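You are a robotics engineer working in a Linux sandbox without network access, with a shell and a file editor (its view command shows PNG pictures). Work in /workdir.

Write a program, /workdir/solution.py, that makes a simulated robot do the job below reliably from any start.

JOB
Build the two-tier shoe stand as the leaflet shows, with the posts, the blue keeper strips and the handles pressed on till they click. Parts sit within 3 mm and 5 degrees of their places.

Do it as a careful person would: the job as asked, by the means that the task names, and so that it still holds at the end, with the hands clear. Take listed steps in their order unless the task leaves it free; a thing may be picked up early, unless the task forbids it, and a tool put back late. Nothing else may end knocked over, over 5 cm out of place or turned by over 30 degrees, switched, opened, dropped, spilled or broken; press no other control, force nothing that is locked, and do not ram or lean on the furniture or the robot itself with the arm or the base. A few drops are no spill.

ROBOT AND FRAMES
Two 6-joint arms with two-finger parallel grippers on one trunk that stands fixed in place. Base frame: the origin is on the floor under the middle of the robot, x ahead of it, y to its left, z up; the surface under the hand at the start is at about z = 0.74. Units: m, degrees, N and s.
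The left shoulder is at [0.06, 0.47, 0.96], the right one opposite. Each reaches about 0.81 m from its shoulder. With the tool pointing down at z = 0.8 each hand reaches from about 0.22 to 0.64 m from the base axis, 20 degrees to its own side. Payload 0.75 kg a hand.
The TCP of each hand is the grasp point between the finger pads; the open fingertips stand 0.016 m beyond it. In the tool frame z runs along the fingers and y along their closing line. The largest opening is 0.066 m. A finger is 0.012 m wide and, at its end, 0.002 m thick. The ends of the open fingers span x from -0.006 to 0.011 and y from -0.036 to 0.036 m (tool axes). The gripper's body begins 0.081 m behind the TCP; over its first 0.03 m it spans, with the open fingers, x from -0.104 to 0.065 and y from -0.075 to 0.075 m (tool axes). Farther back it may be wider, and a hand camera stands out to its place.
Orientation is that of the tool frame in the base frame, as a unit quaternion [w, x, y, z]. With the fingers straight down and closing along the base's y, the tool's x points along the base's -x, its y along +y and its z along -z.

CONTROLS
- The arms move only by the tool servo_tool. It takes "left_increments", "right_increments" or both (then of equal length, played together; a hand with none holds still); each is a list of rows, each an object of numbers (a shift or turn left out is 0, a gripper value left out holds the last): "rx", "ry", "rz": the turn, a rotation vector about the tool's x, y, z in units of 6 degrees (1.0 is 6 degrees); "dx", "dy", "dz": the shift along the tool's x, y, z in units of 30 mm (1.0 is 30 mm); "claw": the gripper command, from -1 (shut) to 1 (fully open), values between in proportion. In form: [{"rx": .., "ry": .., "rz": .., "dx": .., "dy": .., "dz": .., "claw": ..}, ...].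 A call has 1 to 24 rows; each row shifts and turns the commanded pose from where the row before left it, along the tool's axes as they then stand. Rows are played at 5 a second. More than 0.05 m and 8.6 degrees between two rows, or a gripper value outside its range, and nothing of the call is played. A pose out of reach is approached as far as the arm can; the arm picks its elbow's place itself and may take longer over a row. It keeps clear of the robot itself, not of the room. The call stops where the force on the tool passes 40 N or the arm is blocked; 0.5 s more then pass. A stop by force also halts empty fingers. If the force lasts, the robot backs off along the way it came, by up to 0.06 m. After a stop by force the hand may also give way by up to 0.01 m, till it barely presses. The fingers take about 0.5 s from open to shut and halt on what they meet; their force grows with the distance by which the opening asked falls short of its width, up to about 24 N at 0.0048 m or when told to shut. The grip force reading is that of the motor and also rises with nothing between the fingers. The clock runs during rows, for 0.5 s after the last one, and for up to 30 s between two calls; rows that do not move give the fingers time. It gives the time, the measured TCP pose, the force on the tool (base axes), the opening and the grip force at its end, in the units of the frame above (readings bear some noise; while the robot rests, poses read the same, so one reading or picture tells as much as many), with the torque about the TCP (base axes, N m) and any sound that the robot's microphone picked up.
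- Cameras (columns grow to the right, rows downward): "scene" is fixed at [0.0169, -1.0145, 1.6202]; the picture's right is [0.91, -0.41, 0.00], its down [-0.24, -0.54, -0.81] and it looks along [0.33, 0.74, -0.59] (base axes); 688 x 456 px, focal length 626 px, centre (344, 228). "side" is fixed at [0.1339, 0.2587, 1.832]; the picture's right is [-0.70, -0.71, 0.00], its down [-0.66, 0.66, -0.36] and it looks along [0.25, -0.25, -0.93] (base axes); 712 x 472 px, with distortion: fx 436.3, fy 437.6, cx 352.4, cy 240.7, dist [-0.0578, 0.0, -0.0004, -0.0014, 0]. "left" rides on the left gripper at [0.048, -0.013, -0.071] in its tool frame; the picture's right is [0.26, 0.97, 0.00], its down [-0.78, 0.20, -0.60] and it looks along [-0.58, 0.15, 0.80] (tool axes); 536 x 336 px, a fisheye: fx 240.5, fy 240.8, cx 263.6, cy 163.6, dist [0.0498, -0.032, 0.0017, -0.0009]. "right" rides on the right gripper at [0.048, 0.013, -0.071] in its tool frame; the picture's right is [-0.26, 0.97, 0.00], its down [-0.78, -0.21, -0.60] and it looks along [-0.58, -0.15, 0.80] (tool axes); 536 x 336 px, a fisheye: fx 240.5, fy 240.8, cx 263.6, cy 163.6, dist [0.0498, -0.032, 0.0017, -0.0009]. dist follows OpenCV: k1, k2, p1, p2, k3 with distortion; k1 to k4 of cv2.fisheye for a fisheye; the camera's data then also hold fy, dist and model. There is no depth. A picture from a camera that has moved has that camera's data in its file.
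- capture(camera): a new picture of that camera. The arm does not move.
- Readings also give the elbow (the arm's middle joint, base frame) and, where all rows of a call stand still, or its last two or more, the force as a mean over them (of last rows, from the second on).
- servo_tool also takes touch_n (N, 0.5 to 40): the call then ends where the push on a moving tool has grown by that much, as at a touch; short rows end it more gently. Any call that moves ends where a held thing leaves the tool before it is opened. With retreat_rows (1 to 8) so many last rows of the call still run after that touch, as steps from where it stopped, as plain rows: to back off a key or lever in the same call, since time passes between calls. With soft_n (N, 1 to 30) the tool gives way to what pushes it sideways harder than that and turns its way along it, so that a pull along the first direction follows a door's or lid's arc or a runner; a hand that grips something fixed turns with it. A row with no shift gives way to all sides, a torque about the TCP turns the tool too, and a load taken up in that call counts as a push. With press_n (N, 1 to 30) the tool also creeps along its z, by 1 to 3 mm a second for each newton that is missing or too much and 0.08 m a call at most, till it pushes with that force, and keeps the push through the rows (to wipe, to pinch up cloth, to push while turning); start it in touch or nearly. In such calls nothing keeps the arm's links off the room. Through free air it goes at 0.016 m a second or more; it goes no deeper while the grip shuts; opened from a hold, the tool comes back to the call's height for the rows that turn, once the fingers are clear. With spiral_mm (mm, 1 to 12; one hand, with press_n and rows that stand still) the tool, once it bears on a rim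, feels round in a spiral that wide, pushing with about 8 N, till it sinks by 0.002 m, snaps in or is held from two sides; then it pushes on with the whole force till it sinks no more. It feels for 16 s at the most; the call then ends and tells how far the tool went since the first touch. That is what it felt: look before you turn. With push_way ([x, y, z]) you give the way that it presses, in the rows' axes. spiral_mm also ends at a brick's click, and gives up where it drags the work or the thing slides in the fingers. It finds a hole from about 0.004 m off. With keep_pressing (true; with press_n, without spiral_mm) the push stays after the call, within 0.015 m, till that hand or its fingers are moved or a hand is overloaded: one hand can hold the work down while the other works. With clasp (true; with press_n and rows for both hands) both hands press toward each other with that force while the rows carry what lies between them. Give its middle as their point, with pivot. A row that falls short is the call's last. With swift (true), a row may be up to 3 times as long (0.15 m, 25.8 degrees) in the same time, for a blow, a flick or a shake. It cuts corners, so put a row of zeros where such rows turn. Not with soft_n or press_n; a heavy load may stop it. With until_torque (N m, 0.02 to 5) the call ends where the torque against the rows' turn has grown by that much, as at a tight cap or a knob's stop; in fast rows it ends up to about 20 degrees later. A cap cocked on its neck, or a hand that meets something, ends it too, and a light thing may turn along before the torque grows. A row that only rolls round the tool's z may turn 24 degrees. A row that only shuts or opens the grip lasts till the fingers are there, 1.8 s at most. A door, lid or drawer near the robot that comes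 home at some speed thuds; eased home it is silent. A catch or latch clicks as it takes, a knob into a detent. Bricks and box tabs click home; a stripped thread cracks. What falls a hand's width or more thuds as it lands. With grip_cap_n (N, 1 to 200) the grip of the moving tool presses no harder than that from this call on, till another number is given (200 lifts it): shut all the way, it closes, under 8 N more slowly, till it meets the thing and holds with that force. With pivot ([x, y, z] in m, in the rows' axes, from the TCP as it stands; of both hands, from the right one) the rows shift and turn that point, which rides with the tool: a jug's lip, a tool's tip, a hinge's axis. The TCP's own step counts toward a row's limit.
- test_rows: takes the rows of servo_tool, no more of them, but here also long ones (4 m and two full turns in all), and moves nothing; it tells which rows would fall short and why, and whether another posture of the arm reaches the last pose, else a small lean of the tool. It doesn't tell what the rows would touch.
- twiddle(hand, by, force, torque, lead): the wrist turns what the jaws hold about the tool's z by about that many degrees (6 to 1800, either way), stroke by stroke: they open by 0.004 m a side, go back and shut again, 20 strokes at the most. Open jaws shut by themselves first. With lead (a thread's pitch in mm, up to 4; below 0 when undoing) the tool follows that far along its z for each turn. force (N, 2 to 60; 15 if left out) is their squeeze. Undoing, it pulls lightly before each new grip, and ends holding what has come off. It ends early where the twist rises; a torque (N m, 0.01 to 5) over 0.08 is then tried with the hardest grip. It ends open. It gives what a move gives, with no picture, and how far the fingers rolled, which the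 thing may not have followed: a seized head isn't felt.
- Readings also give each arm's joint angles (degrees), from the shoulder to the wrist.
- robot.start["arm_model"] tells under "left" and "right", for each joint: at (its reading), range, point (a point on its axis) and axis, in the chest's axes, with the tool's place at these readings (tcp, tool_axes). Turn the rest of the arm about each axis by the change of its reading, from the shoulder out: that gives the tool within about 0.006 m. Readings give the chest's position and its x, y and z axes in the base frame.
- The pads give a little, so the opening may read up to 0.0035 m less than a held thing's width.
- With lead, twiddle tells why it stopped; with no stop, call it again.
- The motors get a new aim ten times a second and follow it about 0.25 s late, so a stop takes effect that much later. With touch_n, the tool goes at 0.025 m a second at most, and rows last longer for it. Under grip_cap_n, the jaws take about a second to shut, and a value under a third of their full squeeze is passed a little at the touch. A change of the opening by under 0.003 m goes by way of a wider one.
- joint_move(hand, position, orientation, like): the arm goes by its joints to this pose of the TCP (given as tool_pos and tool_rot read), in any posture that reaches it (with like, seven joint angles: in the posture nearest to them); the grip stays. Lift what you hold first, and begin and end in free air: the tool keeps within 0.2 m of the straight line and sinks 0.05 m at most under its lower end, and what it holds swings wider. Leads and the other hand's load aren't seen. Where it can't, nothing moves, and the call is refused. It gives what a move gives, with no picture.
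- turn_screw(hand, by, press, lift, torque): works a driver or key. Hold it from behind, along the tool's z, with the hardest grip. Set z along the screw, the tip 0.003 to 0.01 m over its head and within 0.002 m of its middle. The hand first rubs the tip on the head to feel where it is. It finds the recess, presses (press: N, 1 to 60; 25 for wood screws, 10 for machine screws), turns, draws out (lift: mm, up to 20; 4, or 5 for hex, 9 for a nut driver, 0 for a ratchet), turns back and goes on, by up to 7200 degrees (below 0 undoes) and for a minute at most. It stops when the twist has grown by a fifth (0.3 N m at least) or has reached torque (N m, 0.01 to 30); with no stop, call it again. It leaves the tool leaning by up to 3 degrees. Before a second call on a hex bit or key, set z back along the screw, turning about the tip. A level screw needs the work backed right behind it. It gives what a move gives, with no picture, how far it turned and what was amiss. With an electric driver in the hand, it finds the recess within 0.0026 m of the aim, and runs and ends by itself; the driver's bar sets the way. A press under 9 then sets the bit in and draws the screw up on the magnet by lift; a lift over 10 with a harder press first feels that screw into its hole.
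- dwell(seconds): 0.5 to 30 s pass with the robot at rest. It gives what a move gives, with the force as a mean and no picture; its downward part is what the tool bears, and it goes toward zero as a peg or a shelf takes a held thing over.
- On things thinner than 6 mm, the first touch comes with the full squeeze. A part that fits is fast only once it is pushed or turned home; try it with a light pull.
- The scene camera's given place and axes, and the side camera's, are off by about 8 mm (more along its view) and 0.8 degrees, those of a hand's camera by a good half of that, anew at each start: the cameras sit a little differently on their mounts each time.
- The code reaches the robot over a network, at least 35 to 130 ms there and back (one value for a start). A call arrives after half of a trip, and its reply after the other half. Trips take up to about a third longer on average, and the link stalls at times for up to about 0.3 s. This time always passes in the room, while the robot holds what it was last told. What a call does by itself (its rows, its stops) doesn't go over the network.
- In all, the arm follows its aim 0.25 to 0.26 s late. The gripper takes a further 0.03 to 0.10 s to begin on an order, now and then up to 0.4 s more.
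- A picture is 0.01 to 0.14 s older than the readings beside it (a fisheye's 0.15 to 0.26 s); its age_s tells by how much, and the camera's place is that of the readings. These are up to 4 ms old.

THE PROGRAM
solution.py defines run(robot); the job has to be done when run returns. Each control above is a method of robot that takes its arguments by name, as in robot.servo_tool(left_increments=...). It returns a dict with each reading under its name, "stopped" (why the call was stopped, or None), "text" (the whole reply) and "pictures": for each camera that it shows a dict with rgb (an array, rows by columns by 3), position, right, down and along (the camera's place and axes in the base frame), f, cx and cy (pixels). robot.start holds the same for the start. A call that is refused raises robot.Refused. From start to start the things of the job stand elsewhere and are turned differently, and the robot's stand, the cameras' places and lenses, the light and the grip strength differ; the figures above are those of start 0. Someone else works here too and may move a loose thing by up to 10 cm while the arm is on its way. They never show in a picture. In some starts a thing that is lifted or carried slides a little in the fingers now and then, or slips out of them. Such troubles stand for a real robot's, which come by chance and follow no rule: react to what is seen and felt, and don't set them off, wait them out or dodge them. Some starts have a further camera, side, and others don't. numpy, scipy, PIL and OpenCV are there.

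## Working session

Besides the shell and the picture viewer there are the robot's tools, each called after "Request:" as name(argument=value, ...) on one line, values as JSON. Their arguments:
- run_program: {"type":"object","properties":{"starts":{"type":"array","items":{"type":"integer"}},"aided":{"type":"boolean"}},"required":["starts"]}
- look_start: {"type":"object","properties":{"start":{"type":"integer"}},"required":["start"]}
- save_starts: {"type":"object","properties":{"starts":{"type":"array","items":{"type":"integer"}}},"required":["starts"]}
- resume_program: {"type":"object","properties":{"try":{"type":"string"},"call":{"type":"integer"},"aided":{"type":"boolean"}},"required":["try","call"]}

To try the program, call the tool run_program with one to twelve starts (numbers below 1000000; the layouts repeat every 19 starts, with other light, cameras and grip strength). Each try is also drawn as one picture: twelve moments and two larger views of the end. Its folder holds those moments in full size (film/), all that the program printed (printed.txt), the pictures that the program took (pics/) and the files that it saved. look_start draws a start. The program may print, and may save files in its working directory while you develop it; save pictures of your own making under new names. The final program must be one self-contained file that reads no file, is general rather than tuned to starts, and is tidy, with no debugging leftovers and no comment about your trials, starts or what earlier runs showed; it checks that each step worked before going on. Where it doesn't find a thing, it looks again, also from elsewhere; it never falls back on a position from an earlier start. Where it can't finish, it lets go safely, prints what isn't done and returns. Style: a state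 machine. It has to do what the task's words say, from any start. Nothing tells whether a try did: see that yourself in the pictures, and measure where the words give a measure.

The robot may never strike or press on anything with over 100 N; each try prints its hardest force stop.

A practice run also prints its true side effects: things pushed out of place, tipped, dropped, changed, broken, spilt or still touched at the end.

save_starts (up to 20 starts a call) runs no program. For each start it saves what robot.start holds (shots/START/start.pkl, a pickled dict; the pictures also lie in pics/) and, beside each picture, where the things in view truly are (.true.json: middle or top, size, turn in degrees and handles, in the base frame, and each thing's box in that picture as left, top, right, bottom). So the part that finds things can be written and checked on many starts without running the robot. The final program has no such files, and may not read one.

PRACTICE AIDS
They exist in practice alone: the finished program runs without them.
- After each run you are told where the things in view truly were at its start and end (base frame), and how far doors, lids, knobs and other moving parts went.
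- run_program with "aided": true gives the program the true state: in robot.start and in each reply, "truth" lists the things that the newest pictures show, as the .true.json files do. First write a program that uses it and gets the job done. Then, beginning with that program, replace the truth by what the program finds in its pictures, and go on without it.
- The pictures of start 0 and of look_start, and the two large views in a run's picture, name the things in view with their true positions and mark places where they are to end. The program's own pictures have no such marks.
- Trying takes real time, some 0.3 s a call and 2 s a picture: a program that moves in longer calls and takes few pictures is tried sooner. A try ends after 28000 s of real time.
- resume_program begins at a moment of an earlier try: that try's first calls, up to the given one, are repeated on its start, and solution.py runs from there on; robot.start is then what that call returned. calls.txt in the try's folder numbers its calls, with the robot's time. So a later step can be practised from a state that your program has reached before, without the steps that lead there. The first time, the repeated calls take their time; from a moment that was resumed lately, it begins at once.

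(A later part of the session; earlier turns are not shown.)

```bash
cd /workdir; cat src/a_geom.py src/b_shapes.py src/bb_parts.py
```

```text
"""Builds the two-tier shoe stand with two arms and their hand cameras."""
import contextlib
import itertools
import re

import cv2
import numpy as np
from scipy.ndimage import map_coordinates
from scipy.spatial import cKDTree
from scipy.spatial.transform import Rotation

TABLE = 0.74
X, Y, Z = np.eye(3)
MM = 0.001
DEG = np.pi / 180
RANDOM = np.random.default_rng(0)


# ------------------------------------------------------------------ geometry

def turn(vector):
    """Rotation matrix of a rotation vector."""
    return cv2.Rodrigues(np.asarray(vector, float))[0]


def turn_vector(rot):
    return Rotation.from_matrix(rot).as_rotvec()


def pose(position=(0, 0, 0), rot=None):
    result = np.eye(4)
    result[:3, 3] = position
    if rot is not None:
        result[:3, :3] = rot
    return result


def flat_pose(x, y, yaw, z=TABLE):
    return pose((x, y, z), turn(Z * yaw))


def scattered(count, millimetres, degrees):
    """Random poses with these spreads along and about the axes."""
    poses = np.tile(pose(), (count, 1, 1))
    poses[:, :3, 3] = RANDOM.normal(size=(count, 3)) * millimetres * MM
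    poses[:, :3, :3] = Rotation.from_euler("xyz", RANDOM.normal(size=(count, 3)) * degrees * DEG).as_matrix()
    return poses


def yaw_of(T):
    return np.arctan2(T[1, 0], T[0, 0])


def inverse(T):
    return np.linalg.inv(T)


def apply(T, points):
    return np.asarray(points) @ T[:3, :3].T + T[:3, 3]


def apply_each(poses, points):
    """The same points carried by each pose of an array."""
    return points @ np.swapaxes(poses[..., :3, :3], -1, -2) + poses[..., None, :3, 3]


def shifted(T, shift):
    return pose(shift) @ T


def nudged(T, step):
    """T shifted by step[:3] and turned about its own origin by step[3:]."""
    return pose(T[:3, 3] + step[:3], turn(step[3:]) @ T[:3, :3])


def difference(A, B):
    """The step that nudges B onto A."""
    rotation = turn_vector(A[..., :3, :3] @ np.swapaxes(B[..., :3, :3], -1, -2))
    return np.concatenate([A[..., :3, 3] - B[..., :3, 3], rotation], axis=-1)


def norm(v):
    return np.sqrt(np.sum(np.square(v), axis=-1))


def unit(v):
    return v / np.maximum(norm(v), 1e-12)[..., None]


def skew(v):
    return np.array([[0, -v[2], v[1]], [v[2], 0, -v[0]], [-v[1], v[0], 0]])


def spaced(a, b, step):
    """Points about one step apart between a and b, the ends left out."""
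    a, b = np.asarray(a, float), np.asarray(b, float)
    count = max(1, int(round(norm(b - a) / step)))
    return a + np.outer((np.arange(count) + 0.5) / count, b - a)


def thinned(points, step):
    """One of the points from each cube of that size."""
    return points[np.unique(np.round(points / step), axis=0, return_index=True)[1]]


# ------------------------------------------------------------- part drawings

CONTOUR, CREASE, HOLE = range(3)
FILLET = 0.8 * MM


class Shape:
    """A solid made of boxes and cylinders, with the edges that a camera sees of it."""

    def __init__(self, name, colour, boxes=(), cylinders=(), tube=None, holes=(), step=2.5 * MM, rim_points=12):
        self.name, self.colour, self.step, self.rim_points = name, colour, step, rim_points
        self.boxes = np.array([np.sort(box, axis=0) for box in boxes], float).reshape(-1, 2, 3)
        rounds = list(cylinders)
        if tube is not None:
            rounds += [(a, b, tube[1]) for a, b in zip(tube[0], tube[0][1:])]
        self.starts = np.array([c[0] for c in rounds], float).reshape(-1, 3)
        self.ends = np.array([c[1] for c in rounds], float).reshape(-1, 3)
        self.radii = np.array([c[2] for c in rounds], float)
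        self.lengths = norm(self.ends - self.starts)
        self.axes = unit(self.ends - self.starts)
        self.edges = self._sharp_edges(len(cylinders), holes)
        spine = [np.r_[p, axis, r] for a, b, axis, r in zip(self.starts, self.ends, self.axes, self.radii)
                 for p in spaced(a, b, step)]
        self.spine = np.array(spine).reshape(-1, 7)
        skin = np.vstack([self.edges[:, :3]] + [p[:3] + self._ring(p[3:6], p[6]) * p[6] for p in self.spine])
        self.skin = thinned(skin, 3 * MM)
        self.hull = thinned(skin, 12 * MM)
        lattice = np.array(list(itertools.product(*map(np.arange, skin.min(0) + 3 * MM, skin.max(0), [4 * MM] * 3))))
        self.flesh = lattice[self.contains(lattice)]
        self.filling = thinned(np.vstack([self.skin, self.flesh]), 4 * MM)

    def contains(self, points):
        points = points[:, None]
        in_box = ((points > self.boxes[:, 0]) & (points < self.boxes[:, 1])).all(2).any(1)
        along = ((points - self.starts) * self.axes).sum(2)
        across = norm(points - self.starts - along[..., None] * self.axes)
        return in_box | ((along > 0) & (along < self.lengths) & (across < self.radii)).any(1)

    def _ring(self, axis, radius):
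        u = unit(np.cross(axis, X if abs(axis[0]) < 0.9 else Y))
        angles = np.linspace(0, 2 * np.pi, max(self.rim_points, int(3 * np.pi * radius / self.step)), endpoint=False)
        return np.outer(np.cos(angles), u) + np.outer(np.sin(angles), np.cross(axis, u))

    def _sharp_edges(self, capped, holes):
        """Rows of a point, the normals of the two faces that meet there, and a flag for a hole's rim."""
        rows = []
        for box in self.boxes:
            for axis, s, t in itertools.product(range(3), (0, 1), (0, 1)):
                i, j = (axis + 1) % 3, (axis + 2) % 3
                a, b = box.copy()
                a[i] = b[i] = box[s, i]
                a[j] = b[j] = box[t, j]
                faces = np.r_[np.eye(3)[i] * (2 * s - 1), np.eye(3)[j] * (2 * t - 1)]
                rows += [np.r_[p, faces, 0] for p in spaced(a, b, self.step)]
        for k in range(capped):
            for centre, sign in ((self.starts[k], -1), (self.ends[k], 1)):
                rows += [np.r_[centre + out * self.radii[k], self.axes[k] * sign, out, 0]
                         for out in self._ring(self.axes[k], self.radii[k])]
        rows = np.array(rows)
        aside = (rows[:, 3:6] - rows[:, 6:9]) * 0.2 * MM
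        rows = list(rows[~self.contains(rows[:, :3] + aside) & ~self.contains(rows[:, :3] - aside)])
        for centre, axis, radius in holes:
            rows += [np.r_[centre + out * radius, axis, -out, 1] for out in self._ring(axis, radius)]
        return np.array(rows)

    def outline(self, eye):
        """Edge points that face the eye, their tangents, their outward ways and their kinds."""
        point, first, second, hole = np.split(self.edges, (3, 6, 9), axis=1)
        sight = unit(eye - point)
        front = np.c_[(first * sight).sum(1), (second * sight).sum(1)]
        hole = hole[:, 0] > 0
        kind = np.where(hole, HOLE, np.where(front.min(1) <= 0, CONTOUR, CREASE))
        keep = np.where(hole, front[:, 0] > 0.3, np.where(kind == CONTOUR, front.max(1) > 0, front.min(1) > 0.2))
        tangent, bisector = np.cross(first, second), unit(first + second)
        grazed = unit(np.cross(tangent, sight))
        grazed *= np.sign((grazed * bisector).sum(1, keepdims=True))
        normal = np.where((kind == CONTOUR)[:, None], grazed, bisector)
        point = point + (normal - first - second) * FILLET * ~hole[:, None]
        centre, axis, radius = np.split(self.spine, (3, 6), axis=1)
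        away = eye - centre
        away -= (away * axis).sum(1, keepdims=True) * axis
        cosine = np.minimum(radius / np.maximum(norm(away), 1e-9)[:, None], 1)
        side = np.cross(axis, unit(away)) * np.sqrt(1 - cosine ** 2)
        out = np.vstack([unit(away) * cosine + side, unit(away) * cosine - side])
        return (np.vstack([point[keep], np.tile(centre, (2, 1)) + out * np.tile(radius, (2, 1))]),
                np.vstack([tangent[keep], axis, axis]),
                np.vstack([normal[keep], out]),
                np.r_[kind[keep], np.full(len(out), CONTOUR)])

    def depth(self, eye, rays):
        """How far each ray from the eye runs before it meets the solid."""
        result = np.full(len(rays), np.inf)
        with np.errstate(divide="ignore", invalid="ignore"):
            if len(self.boxes):
                enter, leave = 0.0, np.inf
                for k in range(3):
                    a, b = ((self.boxes[:, s, k] - eye[k]) / rays[:, k, None] for s in (0, 1))
                    enter, leave = np.maximum(enter, np.minimum(a, b)), np.minimum(leave, np.maximum(a, b))
                result = np.where(enter < leave, enter, np.inf).min(1)
            if len(self.radii):
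                height = ((eye - self.starts) * self.axes).sum(1)
                offset = eye - self.starts - height[:, None] * self.axes
                slope = rays @ self.axes.T
                a, b = 1 - slope ** 2, rays @ offset.T
                root = np.sqrt(b * b - a * (norm(offset) ** 2 - self.radii ** 2))
                low, high = -height / slope, (self.lengths - height) / slope
                enter = np.maximum(np.maximum((-b - root) / a, np.minimum(low, high)), 0)
                leave = np.minimum((-b + root) / a, np.maximum(low, high))
                result = np.minimum(result, np.where(enter < leave, enter, np.inf).min(1))
        return result


# ---------------------------------------------- the kit (dimensions in mm)

HALF_DEPTH, HALF_WIDTH = 90, 155  # from the stand's middle to the posts
POCKETS, PINS, ENDS = (-54, -18, 18, 54), (-36, 36), (-HALF_DEPTH, HALF_DEPTH)
POCKET_FLOOR, BAR_TOP, RING_TOP, PIN_TOP = 10, 20.7, 26, 28
LOWER_TIER = 10.3
POST_FOOT, POST_SHOULDER, POST_TOP = 18, 139, 183.2
UPPER_TIER = LOWER_TIER + RING_TOP - POST_FOOT + POST_SHOULDER
ROD_RADIUS, ROD_END = 5, 162
STRIP_TOP = 12.6


def mm(*values):
    return np.array(values, float) * MM


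def upright(x, y, low, high, radius):
    return mm(x, y, low), mm(x, y, high), radius * MM


def side_bar(y, z, outward):
    """Boxes and cylinders of a bar whose pockets are walled on the outward side."""
    def box(x0, x1, y0, y1, z0, z1):
        return mm((x0, y + outward * y0, z + z0), (x1, y + outward * y1, z + z1))

    cuts = [-82] + [x + side for x in POCKETS for side in (-5.7, 5.7)] + [82]
    boxes = [box(-82, 82, -12, 12, 1, POCKET_FLOOR), box(-82, 82, 8, 12, POCKET_FLOOR, BAR_TOP)]
    boxes += [box(a, b, -12, 8, POCKET_FLOOR, BAR_TOP) for a, b in zip(cuts[::2], cuts[1::2])]
    pins = [upright(x, y, z + BAR_TOP, z + PIN_TOP, 2.7) for x in PINS]
    return boxes, pins + [upright(x, y, z / 2, z + RING_TOP, 11.8) for x in ENDS]


def base_frame():
    left, right = (side_bar(side * HALF_WIDTH, LOWER_TIER, side) for side in (1, -1))
    rails = [mm((x - 5.9, -HALF_WIDTH, 12), (x + 5.9, HALF_WIDTH, 22)) for x in ENDS]
    return left[0] + right[0] + rails, left[1] + right[1]


def rod_rack():
    cuts = [-125] + [31 * (k - 3.5) + side for k in range(8) for side in (-5.5, 5.5)] + [125]
    spans = [(-125, 125, 0, 12)] + [(a, b, 12, 18) for a, b in zip(cuts[::2], cuts[1::2])]
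    rails = [mm((a, y - 12, low), (b, y + 12, high)) for a, b, low, high in spans for y in (-102, 102)]
    return rails + [mm((-10, -102, 0), (10, 102, 8))]


def arch(angle):
    return mm(HALF_DEPTH * np.cos(angle), 0, 29.5 + 62.4 * np.sin(angle))


FRAME = Shape("base frame", "grey", *base_frame(), step=3 * MM)
BAR = Shape("side bar", "grey", *side_bar(0, 0, 1))
ROD = Shape("rod", "steel", cylinders=[(mm(-ROD_END, 0, 0), mm(ROD_END, 0, 0), ROD_RADIUS * MM)],
            step=3 * MM, rim_points=40)
STRIP = Shape("keeper strip", "blue", [mm((-69, -12, 0), (69, 12, STRIP_TOP))],
              holes=[(mm(x, 0, STRIP_TOP), Z, 3.1 * MM) for x in PINS])
POST = Shape("post", "grey", cylinders=[upright(0, 0, 0, POST_FOOT, 5.9), upright(0, 0, POST_FOOT, POST_SHOULDER, 8.7),
                                        upright(0, 0, POST_SHOULDER, POST_TOP, 5.9)])
HANDLE = Shape("handle", "grey", cylinders=[upright(x, 0, 0, 27, 11.6) for x in ENDS],
               tube=([arch(angle) for angle in np.linspace(0, np.pi, 21)], 7.7 * MM))
HOLDERS = [Shape("post holder", "wood", [mm((-110, -25, 0), (110, 25, 26))], step=3 * MM),
           Shape("rod rack", "wood", rod_rack(), step=4 * MM)]
```

```bash
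cd /workdir; cat src/j_job.py
```

```text
# ------------------------------------------------------------------- the job

# Tool poses of the left hand (x, y, z, heading, lean, roll) from which the table is surveyed; the last is for resting.
SURVEY_POSES = [(0.36, 0.03, 1.0, -10, 0, 0), (0.43, 0.09, 1.0, 45, 12, -35), (0.41, 0.12, 1.05, 0, 0, 80),
                (0.45, 0.25, 1.02, 0, 0, -15), (0.49, 0.41, 1.02, 0, 0, -85), (0.40, 0.20, 1.03, 55, 35, 0),
                (0.26, 0.2, 1.05, 0, 0, -10), (0.28, 0.42, 1.07, 0, -8, -25)]
GAP = 6 * MM  # between a part and its place, for the last look
TIGHTEST_PICK = 12
MOST_SETBACKS = 8  # for one part


class Job:
    """The state machine: each state is a method that returns the next state."""

    def __init__(self, robot):
        readings = dict(robot.start, sounds=[])
        self.arms = [Arm(robot, side, readings) for side in ("left", "right")]
        self.slots, self.sounds = leaflet_slots(), readings["sounds"]
        self.kit = [slot.shape for slot in self.slots] + HOLDERS
        self.parts, self.frame, self.site = [], None, None
        self.slot = self.part = self.held = None
        self.stages, self.laid_aside, self.watched_from = [], [], []
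        self.setbacks = self.attempts = 0
        self.aside = 0 * X

    def run(self):
        state = self.survey
        while state:
            trace("STATE", state.__name__)
            try:
                state = state()
            except Setback as setback:
                print(f"Setback: {setback}")
                self.setbacks += 1
                state = self.recover if self.setbacks < MOST_SETBACKS else self.finish

    # ---- helpers

    @property
    def handling(self):
        return HANDLING[self.part.shape]

    def other(self, arm):
        return self.arms[arm is self.arms[0]]

    def stand(self):
        return [slot.part for slot in self.slots if slot.part]

    def loose(self, *shapes):
        return [part for shape in shapes for part in self.parts if part.shape is shape and part not in self.stand()]

    def fallen_in(self, *shapes):
        """The loose parts that lie on the stand or within its frame."""
        return [part for part in self.loose(*shapes) if np.any(
            (abs(apply(inverse(self.frame.T) @ part.T, part.shape.hull)[:, :2]) < mm(HALF_DEPTH, HALF_WIDTH)).all(1))]

    def room(self, awaited=None):
        """The room as it is, or as it will be when it is the turn of the awaited part."""
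        loads, ghosts = [arm.load for arm in self.arms], []
        for slot in self.slots if awaited else ():
            if slot.part is None:
                if slot.shape is awaited.shape:
                    break
                ghosts.append(Part(slot.shape, self.frame.T @ slot.place))
        return Room([part for part in self.parts if part not in loads] + ghosts, self.site)

    def way_to_pick(self, part, room, limit=NEVER):
        cost, stages = cheapest(way for arm in self.arms for way in picking_stages(arm, room, [part], self.frame))
        return stages if cost < limit else None

    def hindrances(self):
        """Loose parts that lie on the stand, or too close to the ones needed now, or where the posts would hem them in."""
        room, needed = self.room(), self.loose(self.slot.shape)
        yield from (part for part in self.fallen_in(*HANDLING) if part not in needed)
        if self.slot.shape is POST:
            yield from (bar for bar in self.loose(BAR) if not self.way_to_pick(bar, self.room(bar), TIGHTEST_PICK))
        if not any(self.way_to_pick(part, room) for part in needed):
            for other in self.loose(HANDLE, BAR, STRIP):
                cleared = Room([part for part in room.parts if part is not other], self.site)
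                if any(self.way_to_pick(part, cleared) for part in needed if part is not other):
                    yield other

    def clearance_of(self, arm):
        """A function that tells how far the arm and its load keep from everything else in given postures."""
        room, other = self.room(), self.other(arm)
        fixed = other.bulk(other.joints())

        def clearance(postures):
            moving = arm.bulk(postures)
            return np.minimum(room.clearance(moving), gaps(moving, fixed) - 5 * MM)
        return clearance

    def travel(self, arm, goal, onward=None):
        """Takes an arm to a posture; the other one makes way if it is near that or the next posture."""
        other = self.other(arm)
        needed = np.array([goal, goal if onward is None else onward])
        crowded = gaps(arm.bulk(needed), other.spheres(other.joints())).min() < 1.5 * MARGIN
        route = None if crowded and not other.load else plan_route(arm, goal, self.clearance_of(arm))
        if route is None and not other.load:
            self.rest(other)
            route = plan_route(arm, goal, self.clearance_of(arm))
        if route is None:
            raise Setback(f"the {arm.side} arm finds no free way")
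        arm.sweep(route, self.clearance_of(arm))

    def rest(self, arm):
        route = plan_route(arm, arm.posture(*SURVEY_POSES[-1]), self.clearance_of(arm))
        if route:
            arm.sweep(route, self.clearance_of(arm))

    def stand_off(self, arm, T):
        if self.other(arm).load:
            return backed(T)
        return stand_offs(arm, self.room(), T[None], self.handling.opening)[0][0]

    def come_before(self, stage):
        self.travel(stage.arm, *stage.arm.model.joints(np.array([self.stand_off(stage.arm, stage.T), stage.T])))

    def observe(self, arms, prior=None, stand=()):
        """Fits the hands, the part and the stand to a new picture from each of these arms."""
        views = [arm.look() for arm in arms]
        if prior is None:
            arm = self.held.arm
            if arm.read("grip_width") < 4 * MM:
                raise Setback(f"the {self.part.shape.name} has slipped out of the hand")
            prior = Prior(self.part, (3, 0.7, 3), (2, 5, 2), views[arms.index(arm)], arm.T @ pose((PAD_X, 0, 8 * MM)))
        priors = [prior, *stand] + [Prior(view, 1, 0.2) for view in views]
        pairs = [(view, known.body) for view in views for known in stand]
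        Fit(pairs, priors, self.parts)
        seek(prior, views, self.parts)
        fit = Fit(pairs + [(view, self.part) for view in views], priors, self.parts, reach=2)
        for arm, view in zip(arms, views):
            arm.trust(view)
        trace("observed", fit, views)
        return fit

    def square_up(self):
        """Puts the fitted parts where the drawing has them on the frame."""
        for slot in self.slots[1:]:
            if slot.part:
                slot.part.T = self.frame.T @ slot.place

    def observe_slot(self, prior=None):
        """Looks at the part and at what is to bear it."""
        self.square_up()
        stand = [Prior(self.frame, (2, 2, 0.05), (0.02, 0.02, 0.6))]
        stand += [Prior(part, 0.4, 0.2, self.frame) for part in landmarks(self.stand()[1:])]
        fit = self.observe(self.arms, prior, stand)
        for part in (self.frame, self.part):
            if fit.support(part)[1] < 0.4:
                raise Setback(f"the {part.shape.name} is not where it was expected")
        trace("pegs", np.round(self.peg_offsets() / MM, 1).tolist())

    def seat(self):
        return self.handling.twin_near(self.slot.seat(self.frame), self.part.T)

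    def peg_offsets(self):
        return apply(self.part.T, self.handling.pegs) - apply(self.seat(), self.handling.pegs)

    def height(self):
        return self.peg_offsets()[:, 2].mean()

    def tool_over_seat(self, height):
        return shifted(self.seat(), height * Z) @ self.held.arm.grasp

    def snapped(self):
        return bool(self.sounds) and self.sounds[-1] != "pop"

    def is_placed(self):
        """Whether the part is at its seat; lengthwise, the pegs or pockets leave it no choice."""
        along, *across = self.peg_offsets().mean(0) @ self.seat()[:3, :3]
        return norm(across) < 3 * MM and abs(along) < 10 * MM

    def is_home(self):
        return self.snapped() if self.handling.snaps else self.height() < 1.5 * MM

    def take(self, stage):
        """Goes in on the part from the stand-off and shuts the fingers on it."""
        arm, grasp = stage.arm, self.handling.grasps[stage.grasp]
        goal = self.handling.twin_near(self.part.T, stage.T @ inverse(grasp)) @ grasp
        arm.set_opening(self.handling.opening)
        arm.line(goal)
        trace("reached", np.round(difference(arm.T, goal)[:3] / MM, 1))
        if 3.5 * MM < norm(difference(arm.T, goal)[:3]) < 10 * MM:
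            arm.line(goal)
            trace("reached", np.round(difference(arm.T, goal)[:3] / MM, 1))
        if np.any(abs((inverse(goal) @ arm.T)[:3, 3]) > mm(8, 4, 5)):
            raise Setback(f"the {arm.side} hand met something on its way to the {self.part.shape.name}")
        arm.set_opening(0)
        trace("width", arm.opening, np.round(difference(arm.T, goal)[:3] / MM, 1))
        if not -4 * MM < arm.opening - self.handling.widths[stage.grasp] < 2.5 * MM:
            raise Setback(f"the {arm.side} hand did not get hold of the {self.part.shape.name}")
        closing = arm.T[:3, 1]
        self.part.T = shifted(self.part.T, closing * (closing @ difference(arm.T, goal)[:3]))
        arm.hold(self.part)
        self.held = stage

    def let_go(self, arm):
        arm.load = None
        arm.set_opening(min(max(self.handling.opening, arm.opening + 8 * MM), OPEN))
        arm.line(self.stand_off(arm, arm.T))
        arm.set_opening(OPEN)

    def put_down(self, room):
        """Lays the held part on a free patch of the table that the hand can reach in that room."""
        arm = self.held.arm
        places, gap = self.site.resting_places(self.part.shape, room.parts)
        if not len(places):
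            raise Setback("the table has no free patch")
        extra = 4 * ramp(gap, 40 * MM, 10 * MM) + 5 * norm(difference(places, self.part.T) * np.repeat([1, 0.1], 3))
        likely = np.argsort(extra)[:1500]
        poses = places[likely, None] @ self.handling.twins @ arm.grasp
        costs = grasp_costs(arm, room, poses, self.handling.opening, LIFT) + extra[likely, None]
        if costs.min() == NEVER:
            raise Setback("no free patch of the table is in reach")
        goal = poses[np.unravel_index(costs.argmin(), costs.shape)]
        trace("put down", round(costs.min(), 1), np.round(difference(goal, arm.T), 2))
        self.travel(arm, *arm.model.joints(np.array([shifted(goal, LIFT * Z), goal])))
        arm.lower(goal, 5 * MM)
        self.held = None
        self.let_go(arm)

    # ---- states

    def survey(self):
        """Looks over the table from many poses, calibrates the arms on the frame and finds the parts."""
        all_views = []
        self.arms[1].sweep([self.arms[1].posture(*SURVEY_POSES[-1])])
        for arm in self.arms:
            all_views.append([])
            for place in SURVEY_POSES:
                arm.sweep([arm.posture(*place)])
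                all_views[-1].append(arm.look())
            arm.learn_camera(all_views[-1])
        result = calibrate([arm.model for arm in self.arms], all_views)
        if result is None:
            raise Setback("the base frame was not found")
        models, self.frame = result
        for arm, model, views in zip(self.arms, models, all_views):
            arm.model = model
            for view in views:
                view.T = model.camera(view.joints)
        self.slots[0].part = self.frame
        survey = Survey(sum(all_views, []), [self.frame])
        for shape in (STRIP, POST, HANDLE, BAR, ROD, *HOLDERS):
            survey.find_resting(shape, self.kit.count(shape), RESTS[shape][:1])
        self.parts, self.site = survey.known, Site(self.frame, survey.known)
        return self.choose

    def choose(self):
        """Takes the leaflet's next slot."""
        slot = next((slot for slot in self.slots if slot.part is None), None)
        if slot is None:
            return self.finish
        if slot is not self.slot:
            self.slot, self.setbacks, self.attempts = slot, 0, 0
            self.watched_from, self.site.mishaps = [], []
        trace("SLOT", slot.name)
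        if self.held and self.part.shape is not slot.shape:
            return self.set_aside
        return self.plan if self.held else self.clear_the_way

    def clear_the_way(self):
        """Takes up a part that lies badly, to lay it elsewhere."""
        for part in self.hindrances():
            self.stages = self.way_to_pick(part, self.room())
            if self.stages and self.laid_aside.count(part) < 2:
                return self.pick
        return self.plan

    def plan(self):
        """Plans how a part gets to the slot."""
        slot, room = self.slot, self.room()
        loose = [part for part in self.fallen_in(slot.shape) if self.way_to_pick(part, room)] or self.loose(slot.shape)
        if not loose:
            raise Setback(f"no loose {slot.shape.name} is in sight")
        if self.held:
            beginnings = {arm: [(0 if (arm, k) == (self.held.arm, self.held.grasp) else NEVER, [self.held])
                                for k in range(len(self.handling.grasps))] for arm in self.arms}
        else:
            beginnings = {arm: picking_stages(arm, room, loose, self.frame) for arm in self.arms}
        self.stages = plan_transfer(self.arms, room, slot.shape, beginnings, slot.seat(self.frame))
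        if self.stages is None:
            raise Setback(f"no {slot.shape.name} can be brought to its place")
        trace("stages", self.stages)
        return self.onward if self.held else self.pick

    def pick(self):
        """Looks at the part once more from close by, grips it and lifts it."""
        stage = self.stages[0]
        self.part = part = stage.part
        self.come_before(stage)
        fit = self.observe([stage.arm], Prior(part, (3, 3, 0.7), (1, 0.7, 2), axes=level_axes(part)))
        if fit.support(part)[1] < (0.4 if part.shape is POST else 0.55):
            raise Setback(f"the {part.shape.name} has been moved")
        self.sounds.clear()
        self.take(stage)
        if part.shape is self.slot.shape and self.is_placed():
            return self.press
        stage.arm.line(shifted(stage.arm.T, LIFT * Z))
        return self.onward

    def onward(self):
        self.stages.pop(0)
        return self.hand_over if len(self.stages) > 1 else self.carry if self.stages else self.set_aside

    def set_aside(self):
        self.put_down(self.room(self.part))
        self.laid_aside.append(self.part)
        return self.choose

    def hand_over(self):
        giving, taking = self.stages.pop(0), self.stages[0]
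        self.travel(giving.arm, giving.arm.model.joints(giving.T))
        self.come_before(taking)
        if self.observe(self.arms).support(self.part)[1] < 0.45:
            raise Setback(f"the {self.part.shape.name} is not in the hand as expected")
        self.take(taking)
        self.let_go(giving.arm)
        self.rest(giving.arm)
        return self.onward

    def carry(self):
        """Brings the part over its place."""
        stage, arm = self.stages[0], self.held.arm
        goal = self.handling.twin_near(self.slot.seat(self.frame), stage.T @ inverse(arm.grasp)) @ arm.grasp
        self.travel(arm, *arm.model.joints(np.array([shifted(goal, (self.handling.travel + HOVER) * Z), goal])))
        return self.watch

    def watch(self):
        """Takes the other hand to where its camera sees best how the part goes in."""
        arm, watcher = self.held.arm, self.other(self.held.arm)
        goal, clearance = self.seat() @ arm.grasp, self.clearance_of(watcher)
        ahead = [arm.bulk(q) for q in arm.model.joints(np.array([goal, backed(goal), shifted(goal, STAND_OFF * Z)]))]

        def spare(q):
            return np.min([clearance(q)] + [gaps(watcher.bulk(q), bulk) for bulk in ahead], axis=0)
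        viewpoint = plan_viewpoint(watcher, arm, self.seat(), self.stand(), spare, self.watched_from[-3:])
        if viewpoint is not None:
            self.watched_from.append(watcher.model.camera(viewpoint)[:3, 3])
            if norm(viewpoint - watcher.joints()) > 1 * DEG:
                self.travel(watcher, viewpoint)
        return self.align

    def align(self):
        """Measures how the part sits in the hand and brings it just over its place."""
        self.observe_slot()
        self.held.arm.line(self.tool_over_seat(self.handling.travel + GAP))
        self.aside = 0 * X
        return self.insert

    def insert(self):
        """Lowers the part until its pegs have entered."""
        arm, entry = self.held.arm, max(self.handling.travel - 11 * MM, 0)
        self.sounds.clear()
        self.observe_slot()
        goal = shifted(self.tool_over_seat(entry), self.aside)
        arm.lower(goal)
        trace("lowered", np.round(self.peg_offsets().mean(0) / MM, 1), arm.read("contact_force"))
        if self.height() > entry + 3 * MM:
            arm.press(goal, 3)
            trace("pressed", 3, np.round(self.peg_offsets().mean(0) / MM, 1), arm.read("contact_force"))
        return self.press if self.snapped() or self.height() < entry + 3 * MM else self.withdraw

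    def press(self):
        """Pushes the part home, harder and harder if it is to click."""
        arm, goal = self.held.arm, self.tool_over_seat(0)
        if self.height() > 3 * MM:
            arm.lower(goal, 4 * MM)
        for newtons in (5, 10, 16) if self.handling.snaps else (2, 5, 9):
            if not self.is_home():
                arm.press(goal, newtons)
                trace("pressed", newtons, np.round(self.peg_offsets().mean(0) / MM, 1), arm.read("contact_force"))
        needs_new_grip = self.is_placed() and (self.attempts + self.setbacks) % 2
        return self.release if self.is_home() or needs_new_grip else self.withdraw

    def withdraw(self):
        """Lifts a part that did not go in, to try again a little aside or to watch it from elsewhere."""
        offset = self.peg_offsets().mean(0)
        self.held.arm.line(self.tool_over_seat(self.handling.travel + 2 * GAP))
        self.attempts += 1
        if self.attempts % 6 == 0:
            raise Setback(f"the {self.slot.name} does not go in")
        if self.snapped():
            return self.press
        spiral = 0.3 * MM * min(self.attempts, 6) * turn(Z * 2.4 * self.attempts) @ X
        self.aside = 0.5 * (self.aside - offset) * (1, 1, 0) + spiral
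        return self.insert if self.attempts % 3 else self.watch

    def release(self):
        """Lets go, and checks that the part sits in its place."""
        arm, self.held = self.held.arm, None
        self.let_go(arm)
        self.part.T = self.seat()
        self.observe_slot(Prior(self.part, 2, 1, self.frame))
        if not self.is_placed() or self.handling.snaps and not self.snapped():
            raise Setback(f"the {self.slot.name} does not sit fast in its place")
        self.slot.part = self.part
        self.square_up()
        return self.choose

    def recover(self):
        """Frees the hands from whatever went wrong."""
        if self.held and self.held.arm.read("grip_width") < 4 * MM:
            self.held = None
        elif self.stages:
            self.site.mishaps.append(self.stages[0].T)
        for arm in self.arms:
            if arm.opening < OPEN and not (self.held and arm is self.held.arm):
                self.let_go(arm)
        if self.held and norm(self.peg_offsets().mean(0)) < self.handling.travel + 2 * GAP:
            self.held.arm.line(shifted(self.held.arm.T, (self.handling.travel + HOVER - self.height()) * Z))
        return self.look_again if self.frame else self.survey

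    def look_again(self):
        """Looks from ever new places, first where the trouble was, until the frame and all parts are accounted for."""
        points = TABLE_GRID[::10, ::10][IN_REACH[::10, ::10]]
        interest = 0.1 + np.exp(-(norm((points - (self.part or self.frame).T[:3, 3])[:, :2]) / 0.2) ** 2)
        views = []
        for _ in range(3):
            for _ in range(5):
                eyes = [view.T[:3, 3] for view in views]
                lookouts = {arm: plan_lookout(arm, points, interest, eyes, self.clearance_of(arm))
                            for arm in self.arms if not arm.load}
                arm = max(lookouts, key=lambda arm: lookouts[arm][0])
                with contextlib.suppress(Setback):
                    self.travel(arm, lookouts[arm][1])
                    views.append(arm.look())
                    interest *= 1 - 0.3 * sight_of(arm, views[-1].T, points)
            if views and self.take_stock(views):
                break
        return self.choose

    def take_stock(self, views):
        """Refits the parts that the views show, searches for the missing ones, and tells whether all are known."""
        def gone(part):
            trial, others = Part(part.shape, part.T), [other for other in self.parts if other is not part]
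            verdict = refit(trial, views, others, *STRAY_DOUBT if part is self.part else RESTING_DOUBT)
            if verdict.there:
                part.T = trial.T
            return not verdict.there if part is self.part else verdict.gone

        def missing(shape):
            return self.kit.count(shape) - sum(part.shape is shape for part in survey.known)

        if gone(self.frame):
            found = Survey(views).find_resting(FRAME, 1, RESTS[FRAME])
            if not found:
                return False
            self.frame.T = max(found[0].T @ HALF_TURNS, key=lambda T: T[0, 0])
        self.frame.T = flat_pose(*self.frame.T[:2, 3], yaw_of(self.frame.T))
        self.square_up()
        loads = [arm.load for arm in self.arms]
        lost = [part for part in self.loose(*RESTS) if part not in loads and gone(part)]
        survey = Survey(views, [part for part in self.parts if part not in lost])
        for shape in filter(missing, HANDLING):
            survey.find(shape, missing(shape), survey.strays(shape), STRAY_DOUBT)
        for shape in filter(missing, RESTS):
            survey.find_resting(shape, missing(shape), RESTS[shape])
        self.parts = survey.known + [part for part in lost if part.shape in HOLDERS and missing(part.shape)]
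        trace("known", len(self.parts))
        return len(self.parts) == len(self.kit)

    def finish(self):
        """Puts down what is still held, takes the hands away and reports."""
        if self.held:
            with contextlib.suppress(Setback):
                self.put_down(self.room())
        for arm in self.arms if self.site else ():
            with contextlib.suppress(Setback):
                if arm.load:
                    arm.lower(shifted(arm.T, -self.room().clearance(arm.bulk(arm.joints())) * Z))
                if arm.opening < OPEN:
                    self.let_go(arm)
                self.rest(arm)
        missing = [slot.name for slot in self.slots if slot.part is None]
        print("Not done: " + ", ".join(missing) if missing else "The shoe stand is built.")


def run(robot):
    Job(robot).run()
```

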